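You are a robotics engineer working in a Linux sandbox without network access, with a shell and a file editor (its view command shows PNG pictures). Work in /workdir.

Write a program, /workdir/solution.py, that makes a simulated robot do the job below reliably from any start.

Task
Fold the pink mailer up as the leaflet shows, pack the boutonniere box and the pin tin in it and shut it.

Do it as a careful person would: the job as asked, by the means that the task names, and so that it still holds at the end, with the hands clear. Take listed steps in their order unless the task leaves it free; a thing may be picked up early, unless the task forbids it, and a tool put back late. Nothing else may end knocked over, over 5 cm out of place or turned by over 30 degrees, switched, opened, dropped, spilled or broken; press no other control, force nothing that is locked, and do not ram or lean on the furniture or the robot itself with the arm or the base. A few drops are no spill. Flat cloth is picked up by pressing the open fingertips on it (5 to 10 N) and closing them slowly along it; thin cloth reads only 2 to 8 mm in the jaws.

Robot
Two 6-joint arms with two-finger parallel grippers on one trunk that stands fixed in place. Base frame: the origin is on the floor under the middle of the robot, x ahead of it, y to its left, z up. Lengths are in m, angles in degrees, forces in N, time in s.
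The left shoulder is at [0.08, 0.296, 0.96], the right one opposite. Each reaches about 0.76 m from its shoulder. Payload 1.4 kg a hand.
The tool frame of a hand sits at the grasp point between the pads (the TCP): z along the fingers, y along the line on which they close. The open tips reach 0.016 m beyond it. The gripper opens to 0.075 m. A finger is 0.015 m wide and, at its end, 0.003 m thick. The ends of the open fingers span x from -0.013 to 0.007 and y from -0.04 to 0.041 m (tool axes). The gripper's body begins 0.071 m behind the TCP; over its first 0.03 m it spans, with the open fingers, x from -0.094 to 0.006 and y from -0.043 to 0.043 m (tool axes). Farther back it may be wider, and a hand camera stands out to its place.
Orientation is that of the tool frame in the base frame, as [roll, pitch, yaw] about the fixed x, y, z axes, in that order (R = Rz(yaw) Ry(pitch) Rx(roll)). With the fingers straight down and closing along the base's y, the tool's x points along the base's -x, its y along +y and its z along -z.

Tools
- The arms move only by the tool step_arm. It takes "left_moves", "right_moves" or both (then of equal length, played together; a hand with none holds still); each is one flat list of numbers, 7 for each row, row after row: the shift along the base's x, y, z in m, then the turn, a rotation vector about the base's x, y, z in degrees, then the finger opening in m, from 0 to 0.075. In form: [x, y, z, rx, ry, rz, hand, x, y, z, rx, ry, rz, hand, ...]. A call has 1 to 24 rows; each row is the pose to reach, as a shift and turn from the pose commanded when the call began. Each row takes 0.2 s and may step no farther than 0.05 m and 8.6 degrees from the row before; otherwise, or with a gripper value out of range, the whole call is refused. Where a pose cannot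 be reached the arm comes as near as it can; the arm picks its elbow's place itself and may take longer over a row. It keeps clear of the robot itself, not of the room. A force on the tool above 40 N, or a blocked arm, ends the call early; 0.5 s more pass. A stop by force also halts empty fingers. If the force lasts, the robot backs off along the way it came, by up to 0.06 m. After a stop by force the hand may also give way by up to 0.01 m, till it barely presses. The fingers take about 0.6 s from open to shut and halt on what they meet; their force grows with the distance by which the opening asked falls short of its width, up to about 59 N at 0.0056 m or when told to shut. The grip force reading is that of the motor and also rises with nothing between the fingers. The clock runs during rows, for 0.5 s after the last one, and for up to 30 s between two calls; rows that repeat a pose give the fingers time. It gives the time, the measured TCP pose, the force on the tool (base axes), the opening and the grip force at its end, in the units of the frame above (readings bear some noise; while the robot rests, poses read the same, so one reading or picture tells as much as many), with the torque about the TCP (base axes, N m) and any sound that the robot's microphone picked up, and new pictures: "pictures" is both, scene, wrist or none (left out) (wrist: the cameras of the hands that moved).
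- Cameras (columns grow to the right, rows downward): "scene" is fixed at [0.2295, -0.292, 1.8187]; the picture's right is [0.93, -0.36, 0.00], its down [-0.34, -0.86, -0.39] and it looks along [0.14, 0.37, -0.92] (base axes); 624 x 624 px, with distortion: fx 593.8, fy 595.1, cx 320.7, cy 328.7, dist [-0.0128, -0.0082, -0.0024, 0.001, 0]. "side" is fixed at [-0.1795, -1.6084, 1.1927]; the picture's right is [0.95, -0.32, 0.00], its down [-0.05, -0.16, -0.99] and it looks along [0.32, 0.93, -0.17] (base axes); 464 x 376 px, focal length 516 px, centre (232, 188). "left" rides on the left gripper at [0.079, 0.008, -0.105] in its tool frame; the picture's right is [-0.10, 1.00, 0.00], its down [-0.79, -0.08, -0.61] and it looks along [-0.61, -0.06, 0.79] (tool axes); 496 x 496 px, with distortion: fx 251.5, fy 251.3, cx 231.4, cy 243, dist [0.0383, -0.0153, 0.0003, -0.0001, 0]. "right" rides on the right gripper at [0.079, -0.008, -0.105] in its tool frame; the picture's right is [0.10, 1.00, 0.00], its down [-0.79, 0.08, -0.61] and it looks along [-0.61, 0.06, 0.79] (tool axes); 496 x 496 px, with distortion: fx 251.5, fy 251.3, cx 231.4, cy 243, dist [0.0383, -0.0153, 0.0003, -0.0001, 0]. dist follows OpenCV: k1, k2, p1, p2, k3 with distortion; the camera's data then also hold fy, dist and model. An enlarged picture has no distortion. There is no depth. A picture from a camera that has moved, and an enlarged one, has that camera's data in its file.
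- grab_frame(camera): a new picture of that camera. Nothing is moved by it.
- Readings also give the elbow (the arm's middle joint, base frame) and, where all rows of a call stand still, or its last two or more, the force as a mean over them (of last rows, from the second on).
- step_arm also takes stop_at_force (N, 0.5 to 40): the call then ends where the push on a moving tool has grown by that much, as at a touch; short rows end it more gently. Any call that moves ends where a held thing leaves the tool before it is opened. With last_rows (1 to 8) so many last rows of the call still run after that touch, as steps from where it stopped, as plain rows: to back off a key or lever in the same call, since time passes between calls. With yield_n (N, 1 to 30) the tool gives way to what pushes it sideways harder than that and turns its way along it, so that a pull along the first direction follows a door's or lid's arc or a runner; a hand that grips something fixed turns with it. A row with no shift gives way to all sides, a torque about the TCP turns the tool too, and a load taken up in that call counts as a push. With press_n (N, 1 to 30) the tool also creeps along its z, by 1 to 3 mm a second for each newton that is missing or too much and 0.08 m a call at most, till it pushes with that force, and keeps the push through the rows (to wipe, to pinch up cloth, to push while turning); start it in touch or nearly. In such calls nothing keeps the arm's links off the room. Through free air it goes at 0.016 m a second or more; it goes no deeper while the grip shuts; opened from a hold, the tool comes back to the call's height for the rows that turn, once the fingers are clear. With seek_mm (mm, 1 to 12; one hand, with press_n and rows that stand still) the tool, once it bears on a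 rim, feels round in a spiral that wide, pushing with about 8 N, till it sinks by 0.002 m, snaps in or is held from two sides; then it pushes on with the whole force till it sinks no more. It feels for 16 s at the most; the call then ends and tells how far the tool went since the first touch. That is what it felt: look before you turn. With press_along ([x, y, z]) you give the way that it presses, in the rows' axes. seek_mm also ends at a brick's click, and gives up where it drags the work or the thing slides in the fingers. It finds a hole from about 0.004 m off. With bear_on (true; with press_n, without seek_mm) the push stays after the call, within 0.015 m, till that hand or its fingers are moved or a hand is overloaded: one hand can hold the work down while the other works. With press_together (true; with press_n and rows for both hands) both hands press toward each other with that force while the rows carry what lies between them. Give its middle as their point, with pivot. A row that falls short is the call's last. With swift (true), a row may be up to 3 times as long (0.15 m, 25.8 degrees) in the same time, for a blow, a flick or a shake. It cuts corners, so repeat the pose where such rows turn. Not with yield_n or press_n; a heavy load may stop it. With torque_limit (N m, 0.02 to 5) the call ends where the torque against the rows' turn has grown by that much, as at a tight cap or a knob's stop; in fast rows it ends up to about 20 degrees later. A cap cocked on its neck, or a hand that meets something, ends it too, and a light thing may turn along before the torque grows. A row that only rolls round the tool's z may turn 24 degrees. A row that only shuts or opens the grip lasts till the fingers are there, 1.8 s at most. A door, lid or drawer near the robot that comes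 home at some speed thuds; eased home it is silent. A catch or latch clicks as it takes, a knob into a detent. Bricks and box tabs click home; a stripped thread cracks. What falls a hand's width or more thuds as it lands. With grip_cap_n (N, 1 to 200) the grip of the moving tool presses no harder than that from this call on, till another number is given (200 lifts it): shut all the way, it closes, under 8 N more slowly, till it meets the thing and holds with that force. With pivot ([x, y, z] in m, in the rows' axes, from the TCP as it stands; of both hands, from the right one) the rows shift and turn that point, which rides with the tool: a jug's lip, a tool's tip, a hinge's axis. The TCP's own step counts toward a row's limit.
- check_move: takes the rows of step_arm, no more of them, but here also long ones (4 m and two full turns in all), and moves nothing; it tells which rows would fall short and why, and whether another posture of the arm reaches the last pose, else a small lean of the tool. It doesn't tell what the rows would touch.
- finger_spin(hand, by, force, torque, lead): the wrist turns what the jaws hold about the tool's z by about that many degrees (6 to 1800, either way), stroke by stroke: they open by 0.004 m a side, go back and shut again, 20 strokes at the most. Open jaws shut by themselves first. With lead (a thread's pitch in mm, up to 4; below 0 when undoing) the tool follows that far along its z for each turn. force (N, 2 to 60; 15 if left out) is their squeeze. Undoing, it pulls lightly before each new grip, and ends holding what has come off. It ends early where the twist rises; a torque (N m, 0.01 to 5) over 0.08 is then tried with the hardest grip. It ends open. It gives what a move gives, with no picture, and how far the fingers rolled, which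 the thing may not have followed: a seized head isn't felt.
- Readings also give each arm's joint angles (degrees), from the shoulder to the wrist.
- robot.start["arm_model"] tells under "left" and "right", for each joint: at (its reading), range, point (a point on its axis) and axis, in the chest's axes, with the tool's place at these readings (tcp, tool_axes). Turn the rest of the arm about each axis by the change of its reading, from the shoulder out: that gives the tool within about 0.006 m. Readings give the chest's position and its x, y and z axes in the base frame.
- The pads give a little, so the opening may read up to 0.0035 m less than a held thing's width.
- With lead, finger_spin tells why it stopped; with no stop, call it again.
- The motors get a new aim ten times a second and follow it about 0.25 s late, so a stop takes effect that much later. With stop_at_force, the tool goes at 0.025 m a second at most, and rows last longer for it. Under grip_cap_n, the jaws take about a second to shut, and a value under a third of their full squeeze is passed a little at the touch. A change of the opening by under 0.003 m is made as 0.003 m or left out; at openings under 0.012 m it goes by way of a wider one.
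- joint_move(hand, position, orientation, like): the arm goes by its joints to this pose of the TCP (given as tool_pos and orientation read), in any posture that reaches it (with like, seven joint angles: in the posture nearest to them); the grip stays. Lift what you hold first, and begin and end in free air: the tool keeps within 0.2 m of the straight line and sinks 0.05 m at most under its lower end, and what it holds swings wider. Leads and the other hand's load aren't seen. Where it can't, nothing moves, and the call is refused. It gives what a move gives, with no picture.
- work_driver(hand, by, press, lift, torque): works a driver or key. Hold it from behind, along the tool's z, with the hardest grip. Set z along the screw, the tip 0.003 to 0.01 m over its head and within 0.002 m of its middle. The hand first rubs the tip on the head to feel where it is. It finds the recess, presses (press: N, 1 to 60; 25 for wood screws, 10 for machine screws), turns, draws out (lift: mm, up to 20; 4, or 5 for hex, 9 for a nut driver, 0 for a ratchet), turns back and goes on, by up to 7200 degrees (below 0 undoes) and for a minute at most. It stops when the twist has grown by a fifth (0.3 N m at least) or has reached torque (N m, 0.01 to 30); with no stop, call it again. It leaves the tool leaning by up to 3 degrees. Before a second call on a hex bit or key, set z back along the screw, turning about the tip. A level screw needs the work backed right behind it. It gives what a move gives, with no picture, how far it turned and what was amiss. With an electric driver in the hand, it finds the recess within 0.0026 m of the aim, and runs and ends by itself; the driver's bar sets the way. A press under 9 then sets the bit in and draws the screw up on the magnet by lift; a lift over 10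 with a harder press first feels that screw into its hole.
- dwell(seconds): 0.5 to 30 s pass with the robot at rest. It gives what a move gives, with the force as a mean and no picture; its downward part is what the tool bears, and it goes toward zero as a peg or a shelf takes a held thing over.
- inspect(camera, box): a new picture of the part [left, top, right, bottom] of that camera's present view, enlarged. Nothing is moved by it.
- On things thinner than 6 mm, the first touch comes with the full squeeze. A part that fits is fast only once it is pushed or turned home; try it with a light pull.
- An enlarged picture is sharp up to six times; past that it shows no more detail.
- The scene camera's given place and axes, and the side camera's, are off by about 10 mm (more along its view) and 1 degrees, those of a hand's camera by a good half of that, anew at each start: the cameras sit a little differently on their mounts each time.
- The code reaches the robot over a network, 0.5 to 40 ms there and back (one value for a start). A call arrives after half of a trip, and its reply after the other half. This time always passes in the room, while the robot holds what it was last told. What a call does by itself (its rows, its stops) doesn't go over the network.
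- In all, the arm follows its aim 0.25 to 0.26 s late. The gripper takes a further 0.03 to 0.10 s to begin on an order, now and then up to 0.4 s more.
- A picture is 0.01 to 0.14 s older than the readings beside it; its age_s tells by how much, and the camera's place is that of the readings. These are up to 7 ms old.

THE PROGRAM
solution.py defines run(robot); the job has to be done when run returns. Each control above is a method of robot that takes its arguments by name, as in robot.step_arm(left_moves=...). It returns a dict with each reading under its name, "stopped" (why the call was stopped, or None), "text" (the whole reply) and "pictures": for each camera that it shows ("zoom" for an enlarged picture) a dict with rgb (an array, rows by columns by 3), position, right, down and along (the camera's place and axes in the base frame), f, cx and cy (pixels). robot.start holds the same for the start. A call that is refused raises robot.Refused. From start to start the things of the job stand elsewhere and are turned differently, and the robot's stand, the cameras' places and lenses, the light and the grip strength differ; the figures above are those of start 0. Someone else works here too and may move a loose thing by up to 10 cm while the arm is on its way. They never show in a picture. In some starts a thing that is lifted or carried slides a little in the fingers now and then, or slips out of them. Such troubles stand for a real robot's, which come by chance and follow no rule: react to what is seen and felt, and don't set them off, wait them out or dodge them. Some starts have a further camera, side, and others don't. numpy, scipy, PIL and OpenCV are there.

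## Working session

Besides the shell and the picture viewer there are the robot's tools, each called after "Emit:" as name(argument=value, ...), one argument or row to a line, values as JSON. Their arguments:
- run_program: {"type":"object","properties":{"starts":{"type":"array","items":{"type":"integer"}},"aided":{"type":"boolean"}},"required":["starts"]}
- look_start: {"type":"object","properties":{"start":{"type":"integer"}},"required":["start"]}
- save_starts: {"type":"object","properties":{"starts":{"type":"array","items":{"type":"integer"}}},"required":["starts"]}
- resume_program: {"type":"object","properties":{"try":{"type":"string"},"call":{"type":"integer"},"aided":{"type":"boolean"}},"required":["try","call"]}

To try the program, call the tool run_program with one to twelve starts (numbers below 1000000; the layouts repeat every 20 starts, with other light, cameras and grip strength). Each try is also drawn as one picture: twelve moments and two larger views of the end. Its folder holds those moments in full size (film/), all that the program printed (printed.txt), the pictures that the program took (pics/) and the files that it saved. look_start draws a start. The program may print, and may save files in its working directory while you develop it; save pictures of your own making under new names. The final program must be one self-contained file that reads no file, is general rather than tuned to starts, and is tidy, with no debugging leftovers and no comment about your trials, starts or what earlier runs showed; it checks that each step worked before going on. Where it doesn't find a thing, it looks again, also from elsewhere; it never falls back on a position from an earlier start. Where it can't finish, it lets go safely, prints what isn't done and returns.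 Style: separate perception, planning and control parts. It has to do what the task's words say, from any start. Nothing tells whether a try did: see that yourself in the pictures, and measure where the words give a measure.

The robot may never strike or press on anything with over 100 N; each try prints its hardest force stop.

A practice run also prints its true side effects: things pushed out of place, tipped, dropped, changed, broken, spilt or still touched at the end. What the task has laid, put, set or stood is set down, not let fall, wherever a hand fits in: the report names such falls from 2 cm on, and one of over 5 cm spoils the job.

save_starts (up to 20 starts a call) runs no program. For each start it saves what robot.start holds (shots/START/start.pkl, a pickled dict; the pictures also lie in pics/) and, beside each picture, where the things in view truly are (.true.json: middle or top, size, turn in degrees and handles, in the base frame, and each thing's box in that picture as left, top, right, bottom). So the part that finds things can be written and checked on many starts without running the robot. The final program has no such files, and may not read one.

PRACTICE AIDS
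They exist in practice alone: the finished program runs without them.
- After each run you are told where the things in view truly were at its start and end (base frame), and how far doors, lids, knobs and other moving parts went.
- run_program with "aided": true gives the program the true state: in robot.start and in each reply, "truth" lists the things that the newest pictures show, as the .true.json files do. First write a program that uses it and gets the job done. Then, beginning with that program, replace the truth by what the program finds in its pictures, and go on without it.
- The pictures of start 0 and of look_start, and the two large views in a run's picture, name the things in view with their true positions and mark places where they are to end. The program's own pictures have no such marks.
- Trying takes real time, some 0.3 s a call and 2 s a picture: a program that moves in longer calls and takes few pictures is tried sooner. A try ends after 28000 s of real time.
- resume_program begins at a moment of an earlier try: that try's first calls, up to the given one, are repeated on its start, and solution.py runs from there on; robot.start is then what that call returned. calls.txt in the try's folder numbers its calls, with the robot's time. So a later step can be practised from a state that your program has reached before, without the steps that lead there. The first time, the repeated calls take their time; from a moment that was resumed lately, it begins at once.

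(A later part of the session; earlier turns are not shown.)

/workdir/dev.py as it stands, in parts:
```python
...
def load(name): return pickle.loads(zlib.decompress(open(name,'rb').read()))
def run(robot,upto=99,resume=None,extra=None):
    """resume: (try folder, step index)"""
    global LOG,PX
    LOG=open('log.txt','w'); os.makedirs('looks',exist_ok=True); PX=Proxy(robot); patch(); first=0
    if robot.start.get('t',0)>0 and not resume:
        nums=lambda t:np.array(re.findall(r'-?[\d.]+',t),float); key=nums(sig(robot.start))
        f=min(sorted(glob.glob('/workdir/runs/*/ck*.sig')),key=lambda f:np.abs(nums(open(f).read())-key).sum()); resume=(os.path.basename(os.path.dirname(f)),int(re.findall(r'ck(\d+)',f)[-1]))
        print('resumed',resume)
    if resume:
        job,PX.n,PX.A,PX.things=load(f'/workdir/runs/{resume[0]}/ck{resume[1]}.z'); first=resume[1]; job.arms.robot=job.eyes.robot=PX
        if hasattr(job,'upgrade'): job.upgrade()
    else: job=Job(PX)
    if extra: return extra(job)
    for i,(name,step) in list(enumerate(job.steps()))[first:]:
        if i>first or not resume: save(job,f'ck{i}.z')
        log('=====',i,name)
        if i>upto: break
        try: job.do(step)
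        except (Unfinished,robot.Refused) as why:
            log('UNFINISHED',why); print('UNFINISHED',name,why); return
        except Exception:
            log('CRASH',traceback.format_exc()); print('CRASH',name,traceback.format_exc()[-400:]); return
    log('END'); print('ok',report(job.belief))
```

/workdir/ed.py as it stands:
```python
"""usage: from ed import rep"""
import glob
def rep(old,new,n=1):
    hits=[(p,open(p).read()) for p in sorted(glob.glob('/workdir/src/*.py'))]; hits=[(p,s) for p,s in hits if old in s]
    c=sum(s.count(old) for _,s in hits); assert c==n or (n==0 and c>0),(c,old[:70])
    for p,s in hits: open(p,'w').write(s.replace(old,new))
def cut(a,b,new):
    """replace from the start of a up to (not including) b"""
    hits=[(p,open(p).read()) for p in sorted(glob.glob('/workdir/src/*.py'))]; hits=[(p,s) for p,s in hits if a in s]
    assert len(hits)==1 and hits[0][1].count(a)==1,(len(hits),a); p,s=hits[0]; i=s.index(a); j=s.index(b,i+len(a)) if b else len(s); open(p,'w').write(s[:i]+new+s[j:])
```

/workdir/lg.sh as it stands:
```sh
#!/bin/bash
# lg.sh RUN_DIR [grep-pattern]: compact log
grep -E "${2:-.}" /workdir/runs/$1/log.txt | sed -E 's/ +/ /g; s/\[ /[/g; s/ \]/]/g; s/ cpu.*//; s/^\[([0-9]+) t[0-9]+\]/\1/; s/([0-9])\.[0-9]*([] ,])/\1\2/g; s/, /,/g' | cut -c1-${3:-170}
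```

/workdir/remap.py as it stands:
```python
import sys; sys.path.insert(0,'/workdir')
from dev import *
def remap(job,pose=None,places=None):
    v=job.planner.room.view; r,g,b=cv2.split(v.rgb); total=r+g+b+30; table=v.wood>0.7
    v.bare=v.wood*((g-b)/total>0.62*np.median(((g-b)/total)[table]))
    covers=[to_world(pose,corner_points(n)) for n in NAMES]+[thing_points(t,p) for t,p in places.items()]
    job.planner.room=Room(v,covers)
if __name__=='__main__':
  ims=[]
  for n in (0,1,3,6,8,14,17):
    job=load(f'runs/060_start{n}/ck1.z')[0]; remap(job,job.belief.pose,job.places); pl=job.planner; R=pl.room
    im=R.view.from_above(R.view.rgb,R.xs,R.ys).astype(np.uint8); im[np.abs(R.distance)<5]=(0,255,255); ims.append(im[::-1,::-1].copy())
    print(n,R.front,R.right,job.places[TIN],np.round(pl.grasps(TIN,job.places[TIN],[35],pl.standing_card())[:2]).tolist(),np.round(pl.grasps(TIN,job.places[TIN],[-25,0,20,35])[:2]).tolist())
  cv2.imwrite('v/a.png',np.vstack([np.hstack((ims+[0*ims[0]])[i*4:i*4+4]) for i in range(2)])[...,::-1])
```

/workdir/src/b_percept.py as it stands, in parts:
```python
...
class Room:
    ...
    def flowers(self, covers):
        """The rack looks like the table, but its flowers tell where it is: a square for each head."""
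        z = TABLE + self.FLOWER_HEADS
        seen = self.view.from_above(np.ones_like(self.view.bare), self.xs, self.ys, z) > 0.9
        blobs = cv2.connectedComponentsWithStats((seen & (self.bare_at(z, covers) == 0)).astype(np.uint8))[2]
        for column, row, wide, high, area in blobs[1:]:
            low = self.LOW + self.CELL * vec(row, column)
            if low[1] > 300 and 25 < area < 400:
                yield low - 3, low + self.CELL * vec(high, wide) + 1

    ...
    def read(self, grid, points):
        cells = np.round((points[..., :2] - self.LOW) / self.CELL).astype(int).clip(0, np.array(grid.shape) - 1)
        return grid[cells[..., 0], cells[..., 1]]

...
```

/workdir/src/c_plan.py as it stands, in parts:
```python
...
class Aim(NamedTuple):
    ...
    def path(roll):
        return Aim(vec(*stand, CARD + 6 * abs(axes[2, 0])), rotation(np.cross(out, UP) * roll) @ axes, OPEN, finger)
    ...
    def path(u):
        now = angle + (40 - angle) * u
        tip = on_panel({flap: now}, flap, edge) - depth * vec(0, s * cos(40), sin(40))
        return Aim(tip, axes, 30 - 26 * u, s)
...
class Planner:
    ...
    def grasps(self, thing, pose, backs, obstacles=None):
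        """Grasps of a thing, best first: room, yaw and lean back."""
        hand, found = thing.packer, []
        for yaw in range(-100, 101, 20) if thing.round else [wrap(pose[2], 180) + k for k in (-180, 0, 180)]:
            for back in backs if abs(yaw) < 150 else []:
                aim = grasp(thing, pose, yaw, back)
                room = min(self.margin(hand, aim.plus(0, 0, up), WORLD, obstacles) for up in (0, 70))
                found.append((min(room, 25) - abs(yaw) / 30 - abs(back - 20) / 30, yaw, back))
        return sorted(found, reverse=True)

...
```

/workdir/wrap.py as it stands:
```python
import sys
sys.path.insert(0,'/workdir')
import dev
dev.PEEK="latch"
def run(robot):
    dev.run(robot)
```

View /workdir/v/a.png

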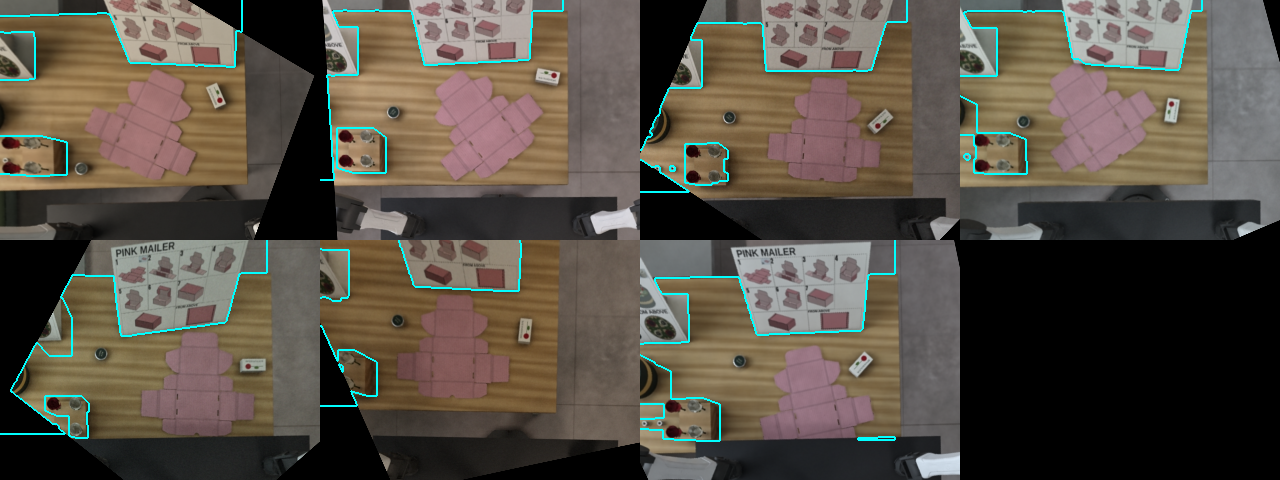

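```bash
cd /workdir && python3 - <<'E'
from ed import rep,cut
rep('''            low = self.LOW + self.CELL * vec(row, column)
            if low[1] > 300 and 25 < area < 400:
                yield low - 3, low + self.CELL * vec(high, wide) + 1''','''            size = self.CELL * vec(high, wide)
            middle = self.LOW + self.CELL * vec(row - 0.5, column - 0.5) + size / 2
            if middle[1] > 320 and 20 < area < 400:
                yield middle - np.maximum(size / 2 + 3, 28), middle + np.maximum(size / 2 + 3, 28)''')
rep('found.append((min(room, 25) - abs(yaw) / 30','found.append((min(room, 35) - abs(yaw) / 30')
s=open('dev.py').read()
s=s.replace("        if hasattr(job,'upgrade'): job.upgrade()","        if UPGRADE: UPGRADE(job)").replace("PEEK=''","PEEK=''; UPGRADE=None")
open('dev.py','w').write(s)
E
python3 remap.py; cat > solution.py <<'E'
import sys
sys.path.insert(0,'/workdir')
import dev,remap
def up(job):
    j=dev.load('/workdir/runs/060_start3/ck1.z')[0]; remap.remap(job,j.belief.pose,j.places)
dev.UPGRADE=up
def run(robot):
    dev.run(robot)
E
```

```text
0 208.0 -268.0 [282. 382.   0.] [[19.0, 80.0, 35.0], [12.0, 100.0, 35.0]] [[21.0, -40.0, -25.0], [19.0, 80.0, 35.0]]
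1 220.0 -272.0 [504.  419.5   0. ] [[32.0, 60.0, 35.0], [30.0, 80.0, 35.0]] [[33.0, 60.0, 20.0], [33.0, 40.0, 0.0]]
3 172.0 -368.0 [483.  356.5   0. ] [[32.0, 60.0, 35.0], [32.0, 80.0, 35.0]] [[34.0, 40.0, 20.0], [33.0, 60.0, 20.0]]
6 216.0 -268.0 [468.  457.5   0. ] [[-11.0, 80.0, 35.0], [-14.0, 60.0, 35.0]] [[25.0, -60.0, -25.0], [16.0, -80.0, -25.0]]
8 164.0 -368.0 [496.5 311.5   0. ] [[34.0, 20.0, 35.0], [33.0, 40.0, 35.0]] [[35.0, 0.0, 20.0], [34.0, 20.0, 20.0]]
14 276.0 -232.0 [627.5 398.5   0. ] [[34.0, 0.0, 35.0], [34.0, 20.0, 35.0]] [[34.0, 0.0, 35.0], [34.0, 20.0, 35.0]]
17 140.0 -320.0 [468.  314.5   0. ] [[34.0, 0.0, 35.0], [34.0, 20.0, 35.0]] [[35.0, 0.0, 20.0], [34.0, 0.0, 35.0]]
```

Emit:
resume_program(
  try="068_start3",
  call=788,
  aided=true,
)

```text
start 3: the program ran to its end; ended at 1377 s after 196 calls; force stops 0; side effects: none; picture: runs/069_start3/film.png
truly, at the start (base frame, m): pink mailer middle [0.357, -0.023, 0.731], turned -95.0 degrees; boutonniere box middle [0.467, -0.245, 0.742], turned 132.0 degrees; pink mailer inside top [0.361, -0.023, 0.733], turned -95.0 degrees; pin tin middle [0.489, 0.353, 0.739], turned 49.0 degrees; pink mailer left wall top middle [0.371, 0.134, 0.731], turned to 0.0 degrees (shut 90.0, open 0.0); pink mailer left inner wall middle [0.374, 0.169, 0.731], turned to 0.0 degrees (shut 90.0, open 0.0); pink mailer left outer wall middle [0.368, 0.098, 0.731], turned to -0.0 degrees (shut 90.0, open 0.0); pink mailer left front ear middle [0.279, 0.095, 0.731], turned to -0.0 degrees (shut 90.0, open 0.0); pink mailer left back ear middle [0.454, 0.079, 0.731], turned to 0.0 degrees (shut 90.0, open 0.0); short cream rose middle [0.336, 0.383, 0.808], turned -90.0 degrees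; short cream rose middle [0.246, 0.383, 0.808], turned -90.0 degrees; pink mailer front wall middle [0.269, -0.015, 0.731], turned to 0.0 degrees (shut 90.0, open 0.0); pink mailer left lid wing middle [0.542, 0.062, 0.731], turned to 0.0 degrees (shut 90.0, open 0.0); pink mailer back wall middle [0.446, -0.031, 0.731], turned to -0.0 degrees (shut 90.0, open 0.0); short red rose middle [0.336, 0.459, 0.808], turned -90.0 degrees; pink mailer lid middle [0.533, -0.038, 0.731], turned to -0.0 degrees (shut 90.0, open 0.0)
truly, at the end (base frame, m): pink mailer middle [0.427, -0.001, 0.731], turned -88.0 degrees; boutonniere box middle [0.431, -0.032, 0.745], turned -179.0 degrees; pink mailer inside top [0.431, -0.001, 0.733], turned -88.0 degrees; pin tin middle [0.424, 0.028, 0.742], turned -8.0 degrees; short cream rose middle [0.336, 0.383, 0.808], turned -90.0 degrees; pink mailer left wall top middle [0.423, 0.084, 0.797], turned to 88.0 degrees (shut 90.0, open 0.0); pink mailer left outer wall middle [0.423, 0.088, 0.764], turned to 89.6 degrees (shut 90.0, open 0.0); pink mailer left front ear middle [0.392, 0.083, 0.763], turned to 89.5 degrees (shut 90.0, open 0.0); pink mailer right wall top middle [0.43, -0.086, 0.796], turned to 93.2 degrees (shut 90.0, open 0.0); pink mailer left lid wing middle [0.425, 0.075, 0.77], turned to 92.0 degrees (shut 90.0, open 0.0); pink mailer left inner wall middle [0.424, 0.08, 0.765], turned to 91.3 degrees (shut 90.0, open 0.0); pink mailer left back ear middle [0.454, 0.085, 0.762], turned to 89.5 degrees (shut 90.0, open 0.0); short cream rose middle [0.246, 0.383, 0.808], turned -90.0 degrees; pink mailer right front ear middle [0.398, -0.087, 0.763], turned to 89.7 degrees (shut 90.0, open 0.0); pink mailer right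 outer wall middle [0.43, -0.089, 0.764], turned to 89.6 degrees (shut 90.0, open 0.0); pink mailer right lid wing middle [0.431, -0.077, 0.77], turned to 91.4 degrees (shut 90.0, open 0.0)
truly, parts that move: pink mailer left wall top turns from 90 (shut) to 0 (open) degrees: 0 at the start, -0.2 to 98.2 on the way, 88 at the end; pink mailer left inner wall turns from 90 (shut) to 0 (open) degrees: 0 at the start, 0 to 110.3 on the way, 91.3 at the end; pink mailer left outer wall turns from 90 (shut) to 0 (open) degrees: -0 at the start, -0 to 90.5 on the way, 89.6 at the end; pink mailer left front ear turns from 90 (shut) to 0 (open) degrees: -0 at the start, -0 to 91.5 on the way, 89.5 at the end; pink mailer left back ear turns from 90 (shut) to 0 (open) degrees: 0 at the start, 0 to 91.8 on the way, 89.5 at the end; pink mailer front wall turns from 90 (shut) to 0 (open) degrees: 0 at the start, 0 to 92.4 on the way, 89.3 at the end; pink mailer left lid wing turns from 90 (shut) to 0 (open) degrees: 0 at the start, -30.6 to 154.6 on the way, 92 at the end; pink mailer back wall turns from 90 (shut) to 0 (open) degrees: -0 at the start, -0 to 92.4 on the way, 91 at the end
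resumed ('068_start3', 10)
ok [424.6   3.5   2.7] d[-2.1  4.4  0.4] F=89 B=90 L=88(91?) K=90(88?) lFE=90 lBE=90 lO=90 lT=80(88!) lI=99(91!) lW=93 rFE=90 rBE=90 rO=90 rT=80(93!) rI=99(86!) rW=93
```

```bash
cd /workdir && ./lg.sh 069_start3 "." 190 | grep -v "200 ->" | sed -E 's/(lFE|lBE|rFE|rBE|[lr][OTI])=[0-9]+(\([0-9?!]+\))? ?//g; s/the commanded pose.*measured one//; s/\(the readings are from[^)]*\)?//g' | cut -c1-175 | head -120; grep -n heard runs/069_start3/calls.txt | head
```

```text
788 ===== 10 pack the pin tin
792 find pack>pick pin left [483 358 0] true [489 353 49 9]
798 jaws pack>pick l 32 15 -> 46 
801 look pack s [96] [422 0 2] d[-2 4 0] F=89 B=90 lW=-6 
810 look pack s [97] [422 0 2] d[-2 4 0] F=89 B=90 lW=-6 
810 ===== 11 fold in the lid's wings
813 look wings>front_gripped>approach r [94] [422 0 2] d[-2 4 0] F=89 B=90 lW=-6 
819 jaws wings>front_gripped r 0 45 -> 2 
823 look wings>act>approach l [86] [422 0 2] d[-2 4 0] F=89 B=90 lW=-6 
842 follow wings>act l aim [39 42 131] tip [40 42 131] lead [0 -2 1] F [-1,3,0]
848 look wings sl [90,86] [423 1 2] d[-1 4 0] F=89 B=90 lW=93(-6?!) 
855 look wings>front_gripped>approach l [87] [423 1 2] d[-1 4 0] F=89 B=90 lW=93 
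861 jaws wings>front_gripped l 0 45 -> 2 
865 look wings>act>approach r [83] [423 2 2] d[-2 5 0] F=89 B=90 lW=93 
882 follow wings>act r aim [39 -42 131] tip [40 -42 131] lead [1 3 0] F [-2,-1,0]
888 look wings sr [85,71] [425 2 2] d[-1 4 0] F=89 B=90 lW=93 rW=92(-1?!)
892 ===== 12 tuck in and shut the lid
895 look shut>holding>approach l [87] [424 1 2] d[-1 3 0] F=89 B=90 lW=92 rW=92
903 touch shut>holding l [-5 85 69] tip [-5 84 69] F [-0,1,5]
912 look shut>holding>approach r [91] [424 3 2] d[-1 5 0] F=89 B=90 lW=92 rW=92
921 touch shut>holding r [-5 -85 69] tip [-5 -83 69] F [-3,-2,6]
925 look shut>crease_tuck l [99] [425 2 2] d[-1 4 0] F=89 B=90 lW=92 rW=92
930 jaws shut>crease_tuck l 0 30 -> 2 
937 look shut sl [88,94] [425 2 2] d[-1 4 0] F=89 B=90 K=52 lW=93 rW=93
963 follow shut>swing l aim [-49 -5 68] tip [-51 -2 65] lead [8 -3 10] F [0,-1,2]
971 follow shut>swing l aim [-26 -5 70] tip [-26 -3 69] lead [4 -3 5] F [-0,1,2]
976 look shut>check_swing sl [75,58] [424 3 2] d[-2 4 0] F=89 B=90 L=88(91) K=90(88) lW=93 rW=93
984 look shut slr [81,62,54] [424 3 2] d[-2 4 0] F=89 B=90 L=88(91?) K=90(88?) lW=93 rW=93
984 END
```

View /workdir/runs/069_start3/film.png

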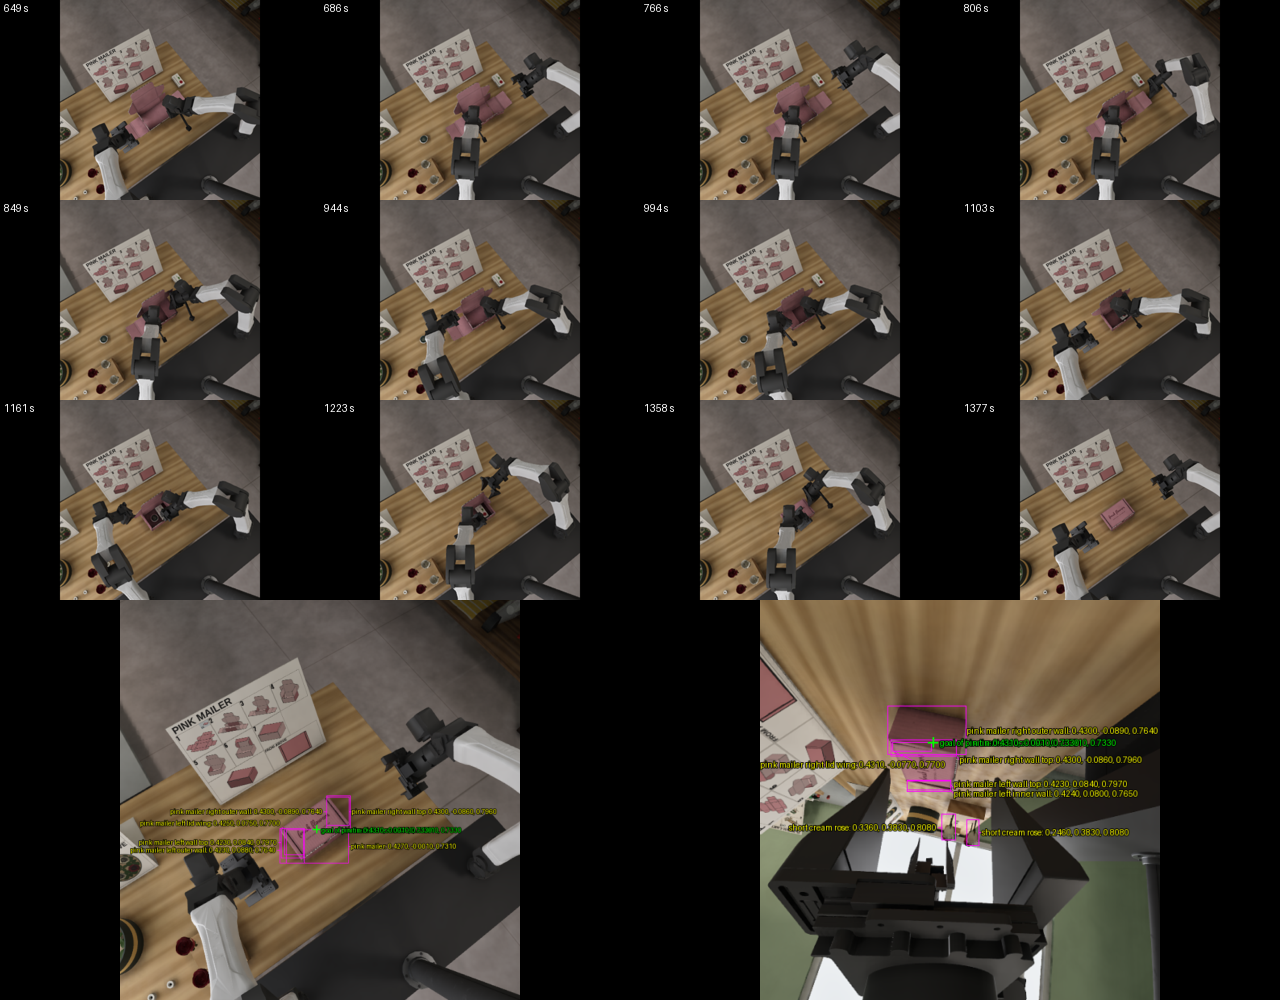

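```bash
cd /workdir; cp -r src src_069; printf "import sys\nsys.path.insert(0,'/workdir')\nimport dev\ndef run(robot):\n    dev.run(robot)\n" > wrap.py; cp wrap.py solution.py
```

```text
(no output)
```

Emit:
run_program(
  starts=[0,1,4,5,6,7,8,12,14,17],
  aided=true,
)

```text
start 0: the program ran to its end; ended at 891 s after 571 calls; force stops 0; side effects: none; picture: runs/070_start0/film.png
truly, at the start (base frame, m): pink mailer middle [0.404, 0.147, 0.731], turned -116.0 degrees; boutonniere box middle [0.572, -0.164, 0.742], turned -158.0 degrees; pink mailer inside top [0.407, 0.146, 0.733], turned -116.0 degrees; pin tin middle [0.299, 0.377, 0.739], turned 121.0 degrees; pink mailer front wall middle [0.324, 0.186, 0.731], turned to 0.0 degrees (shut 90.0, open 0.0); pink mailer left front ear middle [0.373, 0.285, 0.731], turned to -0.0 degrees (shut 90.0, open 0.0); short cream rose middle [0.296, 0.483, 0.808], turned -90.0 degrees; pink mailer left outer wall middle [0.456, 0.256, 0.731], turned to -0.0 degrees (shut 90.0, open 0.0); short cream rose middle [0.386, 0.483, 0.808], turned -90.0 degrees; pink mailer left wall top middle [0.472, 0.289, 0.731], turned to 0.0 degrees (shut 90.0, open 0.0); pink mailer right front ear middle [0.277, 0.087, 0.731], turned to -0.0 degrees (shut 90.0, open 0.0); pink mailer left inner wall middle [0.487, 0.32, 0.731], turned to 0.0 degrees (shut 90.0, open 0.0); pink mailer right outer wall middle [0.351, 0.039, 0.731], turned to -0.0 degrees (shut 90.0, open 0.0); pink mailer back wall middle [0.484, 0.109, 0.731], turned to -0.0 degrees (shut 90.0, open 0.0); pink mailer left back ear middle [0.53, 0.208, 0.731], turned to 0.0 degrees (shut 90.0, open 0.0); pink mailer right wall top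 middle [0.335, 0.006, 0.731], turned to 0.0 degrees (shut 90.0, open 0.0)
truly, at the end (base frame, m): pink mailer middle [0.403, -0.022, 0.732], turned -101.0 degrees; boutonniere box middle [0.626, -0.229, 0.742], turned -179.0 degrees; pink mailer inside top [0.406, -0.023, 0.733], turned -101.0 degrees; pin tin middle [0.299, 0.377, 0.739], turned 121.0 degrees; pink mailer right lid wing middle [0.488, -0.14, 0.838], turned to 27.8 degrees (shut 90.0, open 0.0); pink mailer right inner wall middle [0.365, -0.208, 0.744], turned to 23.9 degrees (shut 90.0, open 0.0); pink mailer left inner wall middle [0.44, 0.163, 0.746], turned to 25.5 degrees (shut 90.0, open 0.0); pink mailer right wall top middle [0.371, -0.176, 0.732], turned to -0.3 degrees (shut 90.0, open 0.0); pink mailer right back ear middle [0.443, -0.142, 0.762], turned to -1.0 degrees (shut 90.0, open 0.0); pink mailer left wall top middle [0.434, 0.132, 0.732], turned to 1.3 degrees (shut 90.0, open 0.0); pink mailer left front ear middle [0.34, 0.103, 0.742], turned to 1.3 degrees (shut 90.0, open 0.0); pink mailer right outer wall middle [0.379, -0.141, 0.732], turned to 0.0 degrees (shut 90.0, open 0.0); pink mailer left outer wall middle [0.427, 0.097, 0.732], turned to -0.0 degrees (shut 90.0, open 0.0); pink mailer left back ear middle [0.487, 0.073, 0.762], turned to -0.4 degrees (shut 90.0, open 0.0); pink mailer left lid wing middle [0.534, 0.054, 0.83], turned to 0.2 degrees (shut 90.0, open 0.0); pink mailer right front ear middle [0.296, -0.113, 0.742], turned to 0.1 degrees (shut 90.0, open 0.0)
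truly, parts that move: pink mailer front wall turns from 90 (shut) to 0 (open) degrees: 0 at the start, 0 to 47.8 on the way, 19 at the end; pink mailer left front ear turns from 90 (shut) to 0 (open) degrees: -0 at the start, -0 to 5.9 on the way, 1.3 at the end; pink mailer left outer wall turns from 90 (shut) to 0 (open) degrees: -0 at the start, -0.5 to 7.9 on the way, -0 at the end; pink mailer left wall top turns from 90 (shut) to 0 (open) degrees: 0 at the start, -2.7 to 5.2 on the way, 1.3 at the end; pink mailer right front ear turns from 90 (shut) to 0 (open) degrees: -0 at the start, -0 to 0.2 on the way, 0.1 at the end; pink mailer left inner wall turns from 90 (shut) to 0 (open) degrees: 0 at the start, -0.2 to 49.5 on the way, 25.5 at the end; pink mailer right outer wall turns from 90 (shut) to 0 (open) degrees: -0 at the start, -1.3 to 0.4 on the way, 0 at the end; pink mailer back wall turns from 90 (shut) to 0 (open) degrees: -0 at the start, -0.1 to 142.2 on the way, 77.5 at the end
UNFINISHED fold up the back wall the mailer is not where it should be

start 1: the program ran to its end; ended at 211 s after 161 calls; force stops 0; side effects: mailer is still touched; picture: runs/070_start1/film.png
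truly, at the start (base frame, m): pink mailer middle [0.412, 0.027, 0.731], turned -53.0 degrees; boutonniere box middle [0.647, -0.196, 0.742], turned -101.0 degrees; pink mailer inside top [0.416, 0.03, 0.733], turned -53.0 degrees; pin tin middle [0.509, 0.418, 0.739], turned -42.0 degrees; pink mailer left inner wall middle [0.296, 0.18, 0.731], turned to 0.0 degrees (shut 90.0, open 0.0); pink mailer left wall top middle [0.317, 0.152, 0.731], turned to 0.0 degrees (shut 90.0, open 0.0); pink mailer left outer wall middle [0.339, 0.123, 0.731], turned to -0.0 degrees (shut 90.0, open 0.0); pink mailer left back ear middle [0.415, 0.168, 0.731], turned to 0.0 degrees (shut 90.0, open 0.0); pink mailer left lid wing middle [0.491, 0.215, 0.731], turned to 0.0 degrees (shut 90.0, open 0.0); pink mailer left front ear middle [0.276, 0.061, 0.731], turned to -0.0 degrees (shut 90.0, open 0.0); short cream rose middle [0.296, 0.483, 0.808], turned -90.0 degrees; short cream rose middle [0.386, 0.483, 0.808], turned -90.0 degrees; pink mailer back wall middle [0.483, 0.082, 0.731], turned to -0.0 degrees (shut 90.0, open 0.0); pink mailer lid middle [0.552, 0.135, 0.731], turned to -0.0 degrees (shut 90.0, open 0.0); pink mailer front wall middle [0.342, -0.027, 0.731], turned to 0.0 degrees (shut 90.0, open 0.0); pink mailer tuck flap middle [0.619, 0.186, 0.731], turned to -0.0 degrees (shut 90.0, open 0.0)
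truly, at the end (base frame, m): pink mailer middle [0.375, -0.021, 0.731], turned -90.0 degrees; boutonniere box middle [0.552, -0.24, 0.742], turned 179.0 degrees; pink mailer inside top [0.379, -0.021, 0.733], turned -90.0 degrees; pin tin middle [0.509, 0.418, 0.739], turned -42.0 degrees; pink mailer front wall middle [0.286, -0.021, 0.731], turned to 0.0 degrees (shut 90.0, open 0.0); pink mailer right outer wall middle [0.374, -0.142, 0.732], turned to 0.2 degrees (shut 90.0, open 0.0); pink mailer right front ear middle [0.287, -0.131, 0.732], turned to 0.4 degrees (shut 90.0, open 0.0); pink mailer back wall middle [0.464, -0.021, 0.732], turned to 0.0 degrees (shut 90.0, open 0.0); pink mailer right wall top middle [0.374, -0.178, 0.732], turned to 0.0 degrees (shut 90.0, open 0.0); pink mailer right back ear middle [0.462, -0.131, 0.732], turned to 0.5 degrees (shut 90.0, open 0.0); pink mailer left outer wall middle [0.375, 0.1, 0.732], turned to 0.0 degrees (shut 90.0, open 0.0); pink mailer left front ear middle [0.287, 0.089, 0.732], turned to 0.0 degrees (shut 90.0, open 0.0); pink mailer left back ear middle [0.462, 0.089, 0.732], turned to 0.2 degrees (shut 90.0, open 0.0); pink mailer right inner wall middle [0.374, -0.213, 0.732], turned to 0.0 degrees (shut 90.0, open 0.0); pink mailer left wall top middle [0.375, 0.136, 0.732], turned to 0.0 degrees (shut 90.0, open 0.0); pink mailer lid middle [0.551, -0.021, 0.732], turned to -0.0 degrees (shut 90.0, open 0.0)
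truly, parts that move: pink mailer left inner wall turns from 90 (shut) to 0 (open) degrees: 0 at the start, 0 to 0 on the way, -0 at the end; pink mailer left wall top turns from 90 (shut) to 0 (open) degrees: 0 at the start, 0 to 0 on the way, 0 at the end; pink mailer left outer wall turns from 90 (shut) to 0 (open) degrees: -0 at the start, -0 to 0.2 on the way, 0 at the end; pink mailer left back ear turns from 90 (shut) to 0 (open) degrees: 0 at the start, 0 to 0.3 on the way, 0.2 at the end; pink mailer left lid wing turns from 90 (shut) to 0 (open) degrees: 0 at the start, 0 to 55.9 on the way, 26.9 at the end; pink mailer left front ear turns from 90 (shut) to 0 (open) degrees: -0 at the start, -0 to -0 on the way, 0 at the end; pink mailer back wall turns from 90 (shut) to 0 (open) degrees: -0 at the start, -0.1 to 0.1 on the way, 0 at the end; pink mailer lid turns from 90 (shut) to 0 (open) degrees: -0 at the start, -0.1 to -0 on the way, -0 at the end
UNFINISHED lift the lid the lid does not stay ajar

start 4: the program ran to its end; ended at 1493 s after 1022 calls; force stops 0; side effects: none; picture: runs/070_start4/film.png
truly, at the start (base frame, m): pink mailer middle [0.299, 0.078, 0.731], turned -95.0 degrees; boutonniere box middle [0.391, -0.16, 0.742], turned -120.0 degrees; pink mailer inside top [0.303, 0.078, 0.733], turned -95.0 degrees; pin tin middle [0.576, 0.253, 0.739], turned -93.0 degrees; short cream rose middle [0.246, 0.483, 0.808], turned -90.0 degrees; short red rose middle [0.246, 0.559, 0.808], turned -90.0 degrees; short cream rose middle [0.336, 0.483, 0.808], turned -90.0 degrees; short red rose middle [0.336, 0.559, 0.808], turned -90.0 degrees; rose rack middle [0.29, 0.522, 0.755], turned -90.0 degrees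; pink mailer right outer wall middle [0.289, -0.043, 0.731], turned to -0.0 degrees (shut 90.0, open 0.0); pink mailer right wall top middle [0.286, -0.078, 0.731], turned to 0.0 degrees (shut 90.0, open 0.0); pink mailer right front ear middle [0.203, -0.025, 0.731], turned to -0.0 degrees (shut 90.0, open 0.0); pink mailer right inner wall middle [0.283, -0.113, 0.731], turned to 0.0 degrees (shut 90.0, open 0.0); pink mailer right back ear middle [0.377, -0.039, 0.731], turned to 0.0 degrees (shut 90.0, open 0.0); pink mailer front wall middle [0.21, 0.085, 0.731], turned to 0.0 degrees (shut 90.0, open 0.0); pink mailer back wall middle [0.388, 0.071, 0.731], turned to -0.0 degrees (shut 90.0, open 0.0)
truly, at the end (base frame, m): pink mailer middle [0.426, 0.002, 0.731], turned -93.0 degrees; boutonniere box middle [0.43, -0.029, 0.745], turned 178.0 degrees; pink mailer inside top [0.43, 0.002, 0.733], turned -93.0 degrees; pin tin middle [0.431, 0.031, 0.742], turned -95.0 degrees; pink mailer left wall top middle [0.431, 0.087, 0.797], turned to 80.6 degrees (shut 90.0, open 0.0); pink mailer left front ear middle [0.399, 0.089, 0.763], turned to 89.5 degrees (shut 90.0, open 0.0); pink mailer left outer wall middle [0.431, 0.09, 0.764], turned to 89.6 degrees (shut 90.0, open 0.0); pink mailer left inner wall middle [0.43, 0.083, 0.766], turned to 98.7 degrees (shut 90.0, open 0.0); pink mailer left lid wing middle [0.431, 0.078, 0.77], turned to 91.5 degrees (shut 90.0, open 0.0); pink mailer right wall top middle [0.421, -0.083, 0.796], turned to 93.2 degrees (shut 90.0, open 0.0); pink mailer left back ear middle [0.461, 0.085, 0.762], turned to 89.5 degrees (shut 90.0, open 0.0); pink mailer right outer wall middle [0.421, -0.087, 0.764], turned to 89.6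 degrees (shut 90.0, open 0.0); pink mailer right front ear middle [0.389, -0.081, 0.763], turned to 89.6 degrees (shut 90.0, open 0.0); pink mailer right lid wing middle [0.423, -0.075, 0.77], turned to 91.3 degrees (shut 90.0, open 0.0); pink mailer right inner wall middle [0.421, -0.079, 0.764], turned to 86.2 degrees (shut 90.0, open 0.0); pink mailer right back ear middle [0.452, -0.085, 0.762], turned to 89.5 degrees (shut 90.0, open 0.0)
truly, parts that move: pink mailer right outer wall turns from 90 (shut) to 0 (open) degrees: -0 at the start, -0.2 to 90.5 on the way, 89.6 at the end; pink mailer right wall top turns from 90 (shut) to 0 (open) degrees: 0 at the start, -1.5 to 98 on the way, 93.2 at the end; pink mailer right front ear turns from 90 (shut) to 0 (open) degrees: -0 at the start, -30.6 to 154.5 on the way, 89.6 at the end; pink mailer right inner wall turns from 90 (shut) to 0 (open) degrees: 0 at the start, 0 to 110.4 on the way, 86.2 at the end; pink mailer right back ear turns from 90 (shut) to 0 (open) degrees: 0 at the start, -42.8 to 156.5 on the way, 89.5 at the end; pink mailer front wall turns from 90 (shut) to 0 (open) degrees: 0 at the start, 0 to 147.7 on the way, 89.4 at the end; pink mailer back wall turns from 90 (shut) to 0 (open) degrees: -0 at the start, -0.1 to 151.8 on the way, 91 at the end; pink mailer left inner wall turns from 90 (shut) to 0 (open) degrees: 0 at the start, -0.2 to 109.7 on the way, 98.7 at the end
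ok [427.1   7.7  -2.2] d[1.2 5.8 1.1] F=89 B=91 L=87(91?) K=90(88?) lFE=90 lBE=90 lO=90 lT=80 lI=99 lW=93(92) rFE=90 rBE=90 rO=90 rT=80(93!) rI=99(86!) rW=91

start 5: the program ran to its end; ended at 1275 s after 871 calls; force stops 0; side effects: none; picture: runs/070_start5/film.png
truly, at the start (base frame, m): pink mailer middle [0.301, 0.092, 0.731], turned -95.0 degrees; boutonniere box middle [0.494, -0.122, 0.742], turned -41.0 degrees; pink mailer inside top [0.305, 0.092, 0.733], turned -95.0 degrees; pin tin middle [0.287, 0.394, 0.739], turned 136.0 degrees; pink mailer left inner wall middle [0.316, 0.283, 0.731], turned to 0.0 degrees (shut 90.0, open 0.0); pink mailer left wall top middle [0.314, 0.248, 0.731], turned to 0.0 degrees (shut 90.0, open 0.0); short cream rose middle [0.286, 0.483, 0.808], turned -90.0 degrees; pink mailer left outer wall middle [0.311, 0.212, 0.731], turned to -0.0 degrees (shut 90.0, open 0.0); pink mailer left back ear middle [0.397, 0.195, 0.731], turned to 0.0 degrees (shut 90.0, open 0.0); pink mailer left front ear middle [0.223, 0.209, 0.731], turned to -0.0 degrees (shut 90.0, open 0.0); short cream rose middle [0.196, 0.483, 0.808], turned -90.0 degrees; short red rose middle [0.286, 0.559, 0.808], turned -90.0 degrees; pink mailer left lid wing middle [0.485, 0.178, 0.731], turned to 0.0 degrees (shut 90.0, open 0.0); pink mailer back wall middle [0.39, 0.085, 0.731], turned to -0.0 degrees (shut 90.0, open 0.0); pink mailer front wall middle [0.213, 0.099, 0.731], turned to 0.0 degrees (shut 90.0, open 0.0); rose rack middle [0.24, 0.522, 0.755], turned -90.0 degrees
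truly, at the end (base frame, m): pink mailer middle [0.407, -0.015, 0.731], turned -92.0 degrees; boutonniere box middle [0.408, -0.042, 0.745], turned -2.0 degrees; pink mailer inside top [0.411, -0.015, 0.733], turned -92.0 degrees; pin tin middle [0.287, 0.394, 0.739], turned 136.0 degrees; pink mailer left lid wing middle [0.463, 0.084, 0.851], turned to -3.6 degrees (shut 90.0, open 0.0); pink mailer right lid wing middle [0.456, -0.118, 0.851], turned to -0.8 degrees (shut 90.0, open 0.0); pink mailer left wall top middle [0.409, 0.07, 0.797], turned to 80.3 degrees (shut 90.0, open 0.0); pink mailer right wall top middle [0.404, -0.101, 0.797], turned to 80.6 degrees (shut 90.0, open 0.0); pink mailer left front ear middle [0.378, 0.071, 0.763], turned to 89.5 degrees (shut 90.0, open 0.0); pink mailer left outer wall middle [0.409, 0.073, 0.764], turned to 89.6 degrees (shut 90.0, open 0.0); pink mailer right outer wall middle [0.404, -0.104, 0.764], turned to 89.6 degrees (shut 90.0, open 0.0); pink mailer left inner wall middle [0.409, 0.066, 0.766], turned to 99.0 degrees (shut 90.0, open 0.0); pink mailer right front ear middle [0.373, -0.1, 0.763], turned to 89.5 degrees (shut 90.0, open 0.0); pink mailer right inner wall middle [0.404, -0.097, 0.766], turned to 98.7 degrees (shut 90.0, open 0.0); pink mailer left back ear middle [0.441, 0.069, 0.763], turned to 89.5 degrees (shut 90.0, open 0.0); pink mailer right back ear middle [0.436, -0.101, 0.763], turned to 89.5 degrees (shut 90.0, open 0.0)
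truly, parts that move: pink mailer left inner wall turns from 90 (shut) to 0 (open) degrees: 0 at the start, 0 to 110.4 on the way, 99 at the end; pink mailer left wall top turns from 90 (shut) to 0 (open) degrees: 0 at the start, -1.6 to 98.2 on the way, 80.3 at the end; pink mailer left outer wall turns from 90 (shut) to 0 (open) degrees: -0 at the start, -0.3 to 90.5 on the way, 89.6 at the end; pink mailer left back ear turns from 90 (shut) to 0 (open) degrees: 0 at the start, -17.8 to 155.2 on the way, 89.5 at the end; pink mailer left front ear turns from 90 (shut) to 0 (open) degrees: -0 at the start, -19 to 154.2 on the way, 89.5 at the end; pink mailer left lid wing turns from 90 (shut) to 0 (open) degrees: 0 at the start, -29 to 59.2 on the way, -3.6 at the end; pink mailer back wall turns from 90 (shut) to 0 (open) degrees: -0 at the start, -0.2 to 142.8 on the way, 89.3 at the end; pink mailer front wall turns from 90 (shut) to 0 (open) degrees: 0 at the start, 0 to 143.3 on the way, 89.3 at the end
UNFINISHED pack the pin tin the pin tin could not be picked up

start 6: the program ran to its end; ended at 1442 s after 995 calls; force stops 0; side effects: none; picture: runs/070_start6/film.png
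truly, at the start (base frame, m): pink mailer middle [0.438, 0.139, 0.731], turned -57.0 degrees; boutonniere box middle [0.515, -0.135, 0.742], turned -9.0 degrees; pink mailer inside top [0.441, 0.141, 0.733], turned -57.0 degrees; pin tin middle [0.477, 0.454, 0.739], turned 141.0 degrees; short cream rose middle [0.296, 0.483, 0.808], turned -90.0 degrees; short red rose middle [0.296, 0.559, 0.808], turned -90.0 degrees; short cream rose middle [0.386, 0.483, 0.808], turned -90.0 degrees; short red rose middle [0.386, 0.559, 0.808], turned -90.0 degrees; rose rack middle [0.34, 0.522, 0.755], turned -90.0 degrees; tube cap middle [0.34, 0.682, 0.736], turned -90.0 degrees; pink mailer left inner wall middle [0.332, 0.299, 0.731], turned to 0.0 degrees (shut 90.0, open 0.0); tube cap middle [0.34, 0.742, 0.736], turned -90.0 degrees; pink mailer left wall top middle [0.352, 0.27, 0.731], turned to 0.0 degrees (shut 90.0, open 0.0); pink mailer left outer wall middle [0.371, 0.24, 0.731], turned to -0.0 degrees (shut 90.0, open 0.0); pink mailer left back ear middle [0.451, 0.279, 0.731], turned to 0.0 degrees (shut 90.0, open 0.0); pink mailer left front ear middle [0.304, 0.183, 0.731], turned to -0.0 degrees (shut 90.0, open 0.0)
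truly, at the end (base frame, m): pink mailer middle [0.422, -0.005, 0.731], turned -88.0 degrees; boutonniere box middle [0.425, -0.036, 0.745], turned 4.0 degrees; pink mailer inside top [0.426, -0.005, 0.733], turned -88.0 degrees; pin tin middle [0.423, 0.022, 0.742], turned 144.0 degrees; pink mailer left wall top middle [0.419, 0.08, 0.797], turned to 80.6 degrees (shut 90.0, open 0.0); pink mailer right wall top middle [0.424, -0.09, 0.797], turned to 81.0 degrees (shut 90.0, open 0.0); pink mailer left outer wall middle [0.419, 0.083, 0.764], turned to 89.6 degrees (shut 90.0, open 0.0); pink mailer left front ear middle [0.388, 0.079, 0.763], turned to 89.5 degrees (shut 90.0, open 0.0); pink mailer left inner wall middle [0.42, 0.076, 0.766], turned to 98.7 degrees (shut 90.0, open 0.0); pink mailer left lid wing middle [0.421, 0.071, 0.77], turned to 91.7 degrees (shut 90.0, open 0.0); pink mailer left back ear middle [0.45, 0.081, 0.762], turned to 89.5 degrees (shut 90.0, open 0.0); pink mailer right front ear middle [0.393, -0.091, 0.763], turned to 89.7 degrees (shut 90.0, open 0.0); pink mailer right outer wall middle [0.424, -0.094, 0.764], turned to 89.6 degrees (shut 90.0, open 0.0); pink mailer right lid wing middle [0.425, -0.082, 0.77], turned to 90.9 degrees (shut 90.0, open 0.0); pink mailer right inner wall middle [0.424, -0.087, 0.766], turned to 98.3 degrees (shut 90.0, open 0.0); pink mailer right back ear middle [0.455, -0.089, 0.762], turned to 89.6 degrees (shut 90.0, open 0.0)
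truly, parts that move: pink mailer left inner wall turns from 90 (shut) to 0 (open) degrees: 0 at the start, -0.1 to 110.3 on the way, 98.7 at the end; pink mailer left wall top turns from 90 (shut) to 0 (open) degrees: 0 at the start, -1.4 to 98.3 on the way, 80.6 at the end; pink mailer left outer wall turns from 90 (shut) to 0 (open) degrees: -0 at the start, -0.2 to 90.5 on the way, 89.6 at the end; pink mailer left back ear turns from 90 (shut) to 0 (open) degrees: 0 at the start, -53.5 to 156.2 on the way, 89.5 at the end; pink mailer left front ear turns from 90 (shut) to 0 (open) degrees: -0 at the start, -29.9 to 155.4 on the way, 89.5 at the end; pink mailer front wall turns from 90 (shut) to 0 (open) degrees: 0 at the start, 0 to 147.5 on the way, 89.4 at the end; pink mailer back wall turns from 90 (shut) to 0 (open) degrees: -0 at the start, -0.1 to 154.3 on the way, 91 at the end; pink mailer left lid wing turns from 90 (shut) to 0 (open) degrees: 0 at the start, -32 to 155.7 on the way, 91.7 at the end
ok [417.9   0.3   2.3] d[-3.8  5.6  0.7] F=89 B=90 L=89(91?) K=88 lFE=90 lBE=90 lO=90 lT=80 lI=99 lW=94(92) rFE=90 rBE=90 rO=90 rT=80 rI=99 rW=91

start 7: the program ran to its end; ended at 338 s after 274 calls; force stops 0; side effects: none; picture: runs/070_start7/film.png
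truly, at the start (base frame, m): pink mailer middle [0.299, 0.095, 0.731], turned -115.0 degrees; boutonniere box middle [0.369, -0.146, 0.742], turned -133.0 degrees; pink mailer inside top [0.302, 0.094, 0.733], turned -115.0 degrees; pin tin middle [0.532, 0.373, 0.739], turned -102.0 degrees; short red rose middle [0.246, 0.609, 0.808], turned -90.0 degrees; short cream rose middle [0.246, 0.533, 0.808], turned -90.0 degrees; short red rose middle [0.336, 0.609, 0.808], turned -90.0 degrees; short cream rose middle [0.336, 0.533, 0.808], turned -90.0 degrees; rose rack middle [0.29, 0.572, 0.755], turned -90.0 degrees; tube cap middle [0.29, 0.732, 0.736], turned -90.0 degrees; tube cap middle [0.29, 0.792, 0.736], turned -90.0 degrees; hat box middle [0.47, 0.822, 0.779], turned -90.0 degrees; pink mailer left inner wall middle [0.381, 0.269, 0.731], turned to 0.0 degrees (shut 90.0, open 0.0); pink mailer left front ear middle [0.266, 0.232, 0.731], turned to -0.0 degrees (shut 90.0, open 0.0); pink mailer left wall top middle [0.366, 0.237, 0.731], turned to 0.0 degrees (shut 90.0, open 0.0); pink mailer right lid wing middle [0.415, -0.071, 0.731], turned to 0.0 degrees (shut 90.0, open 0.0)
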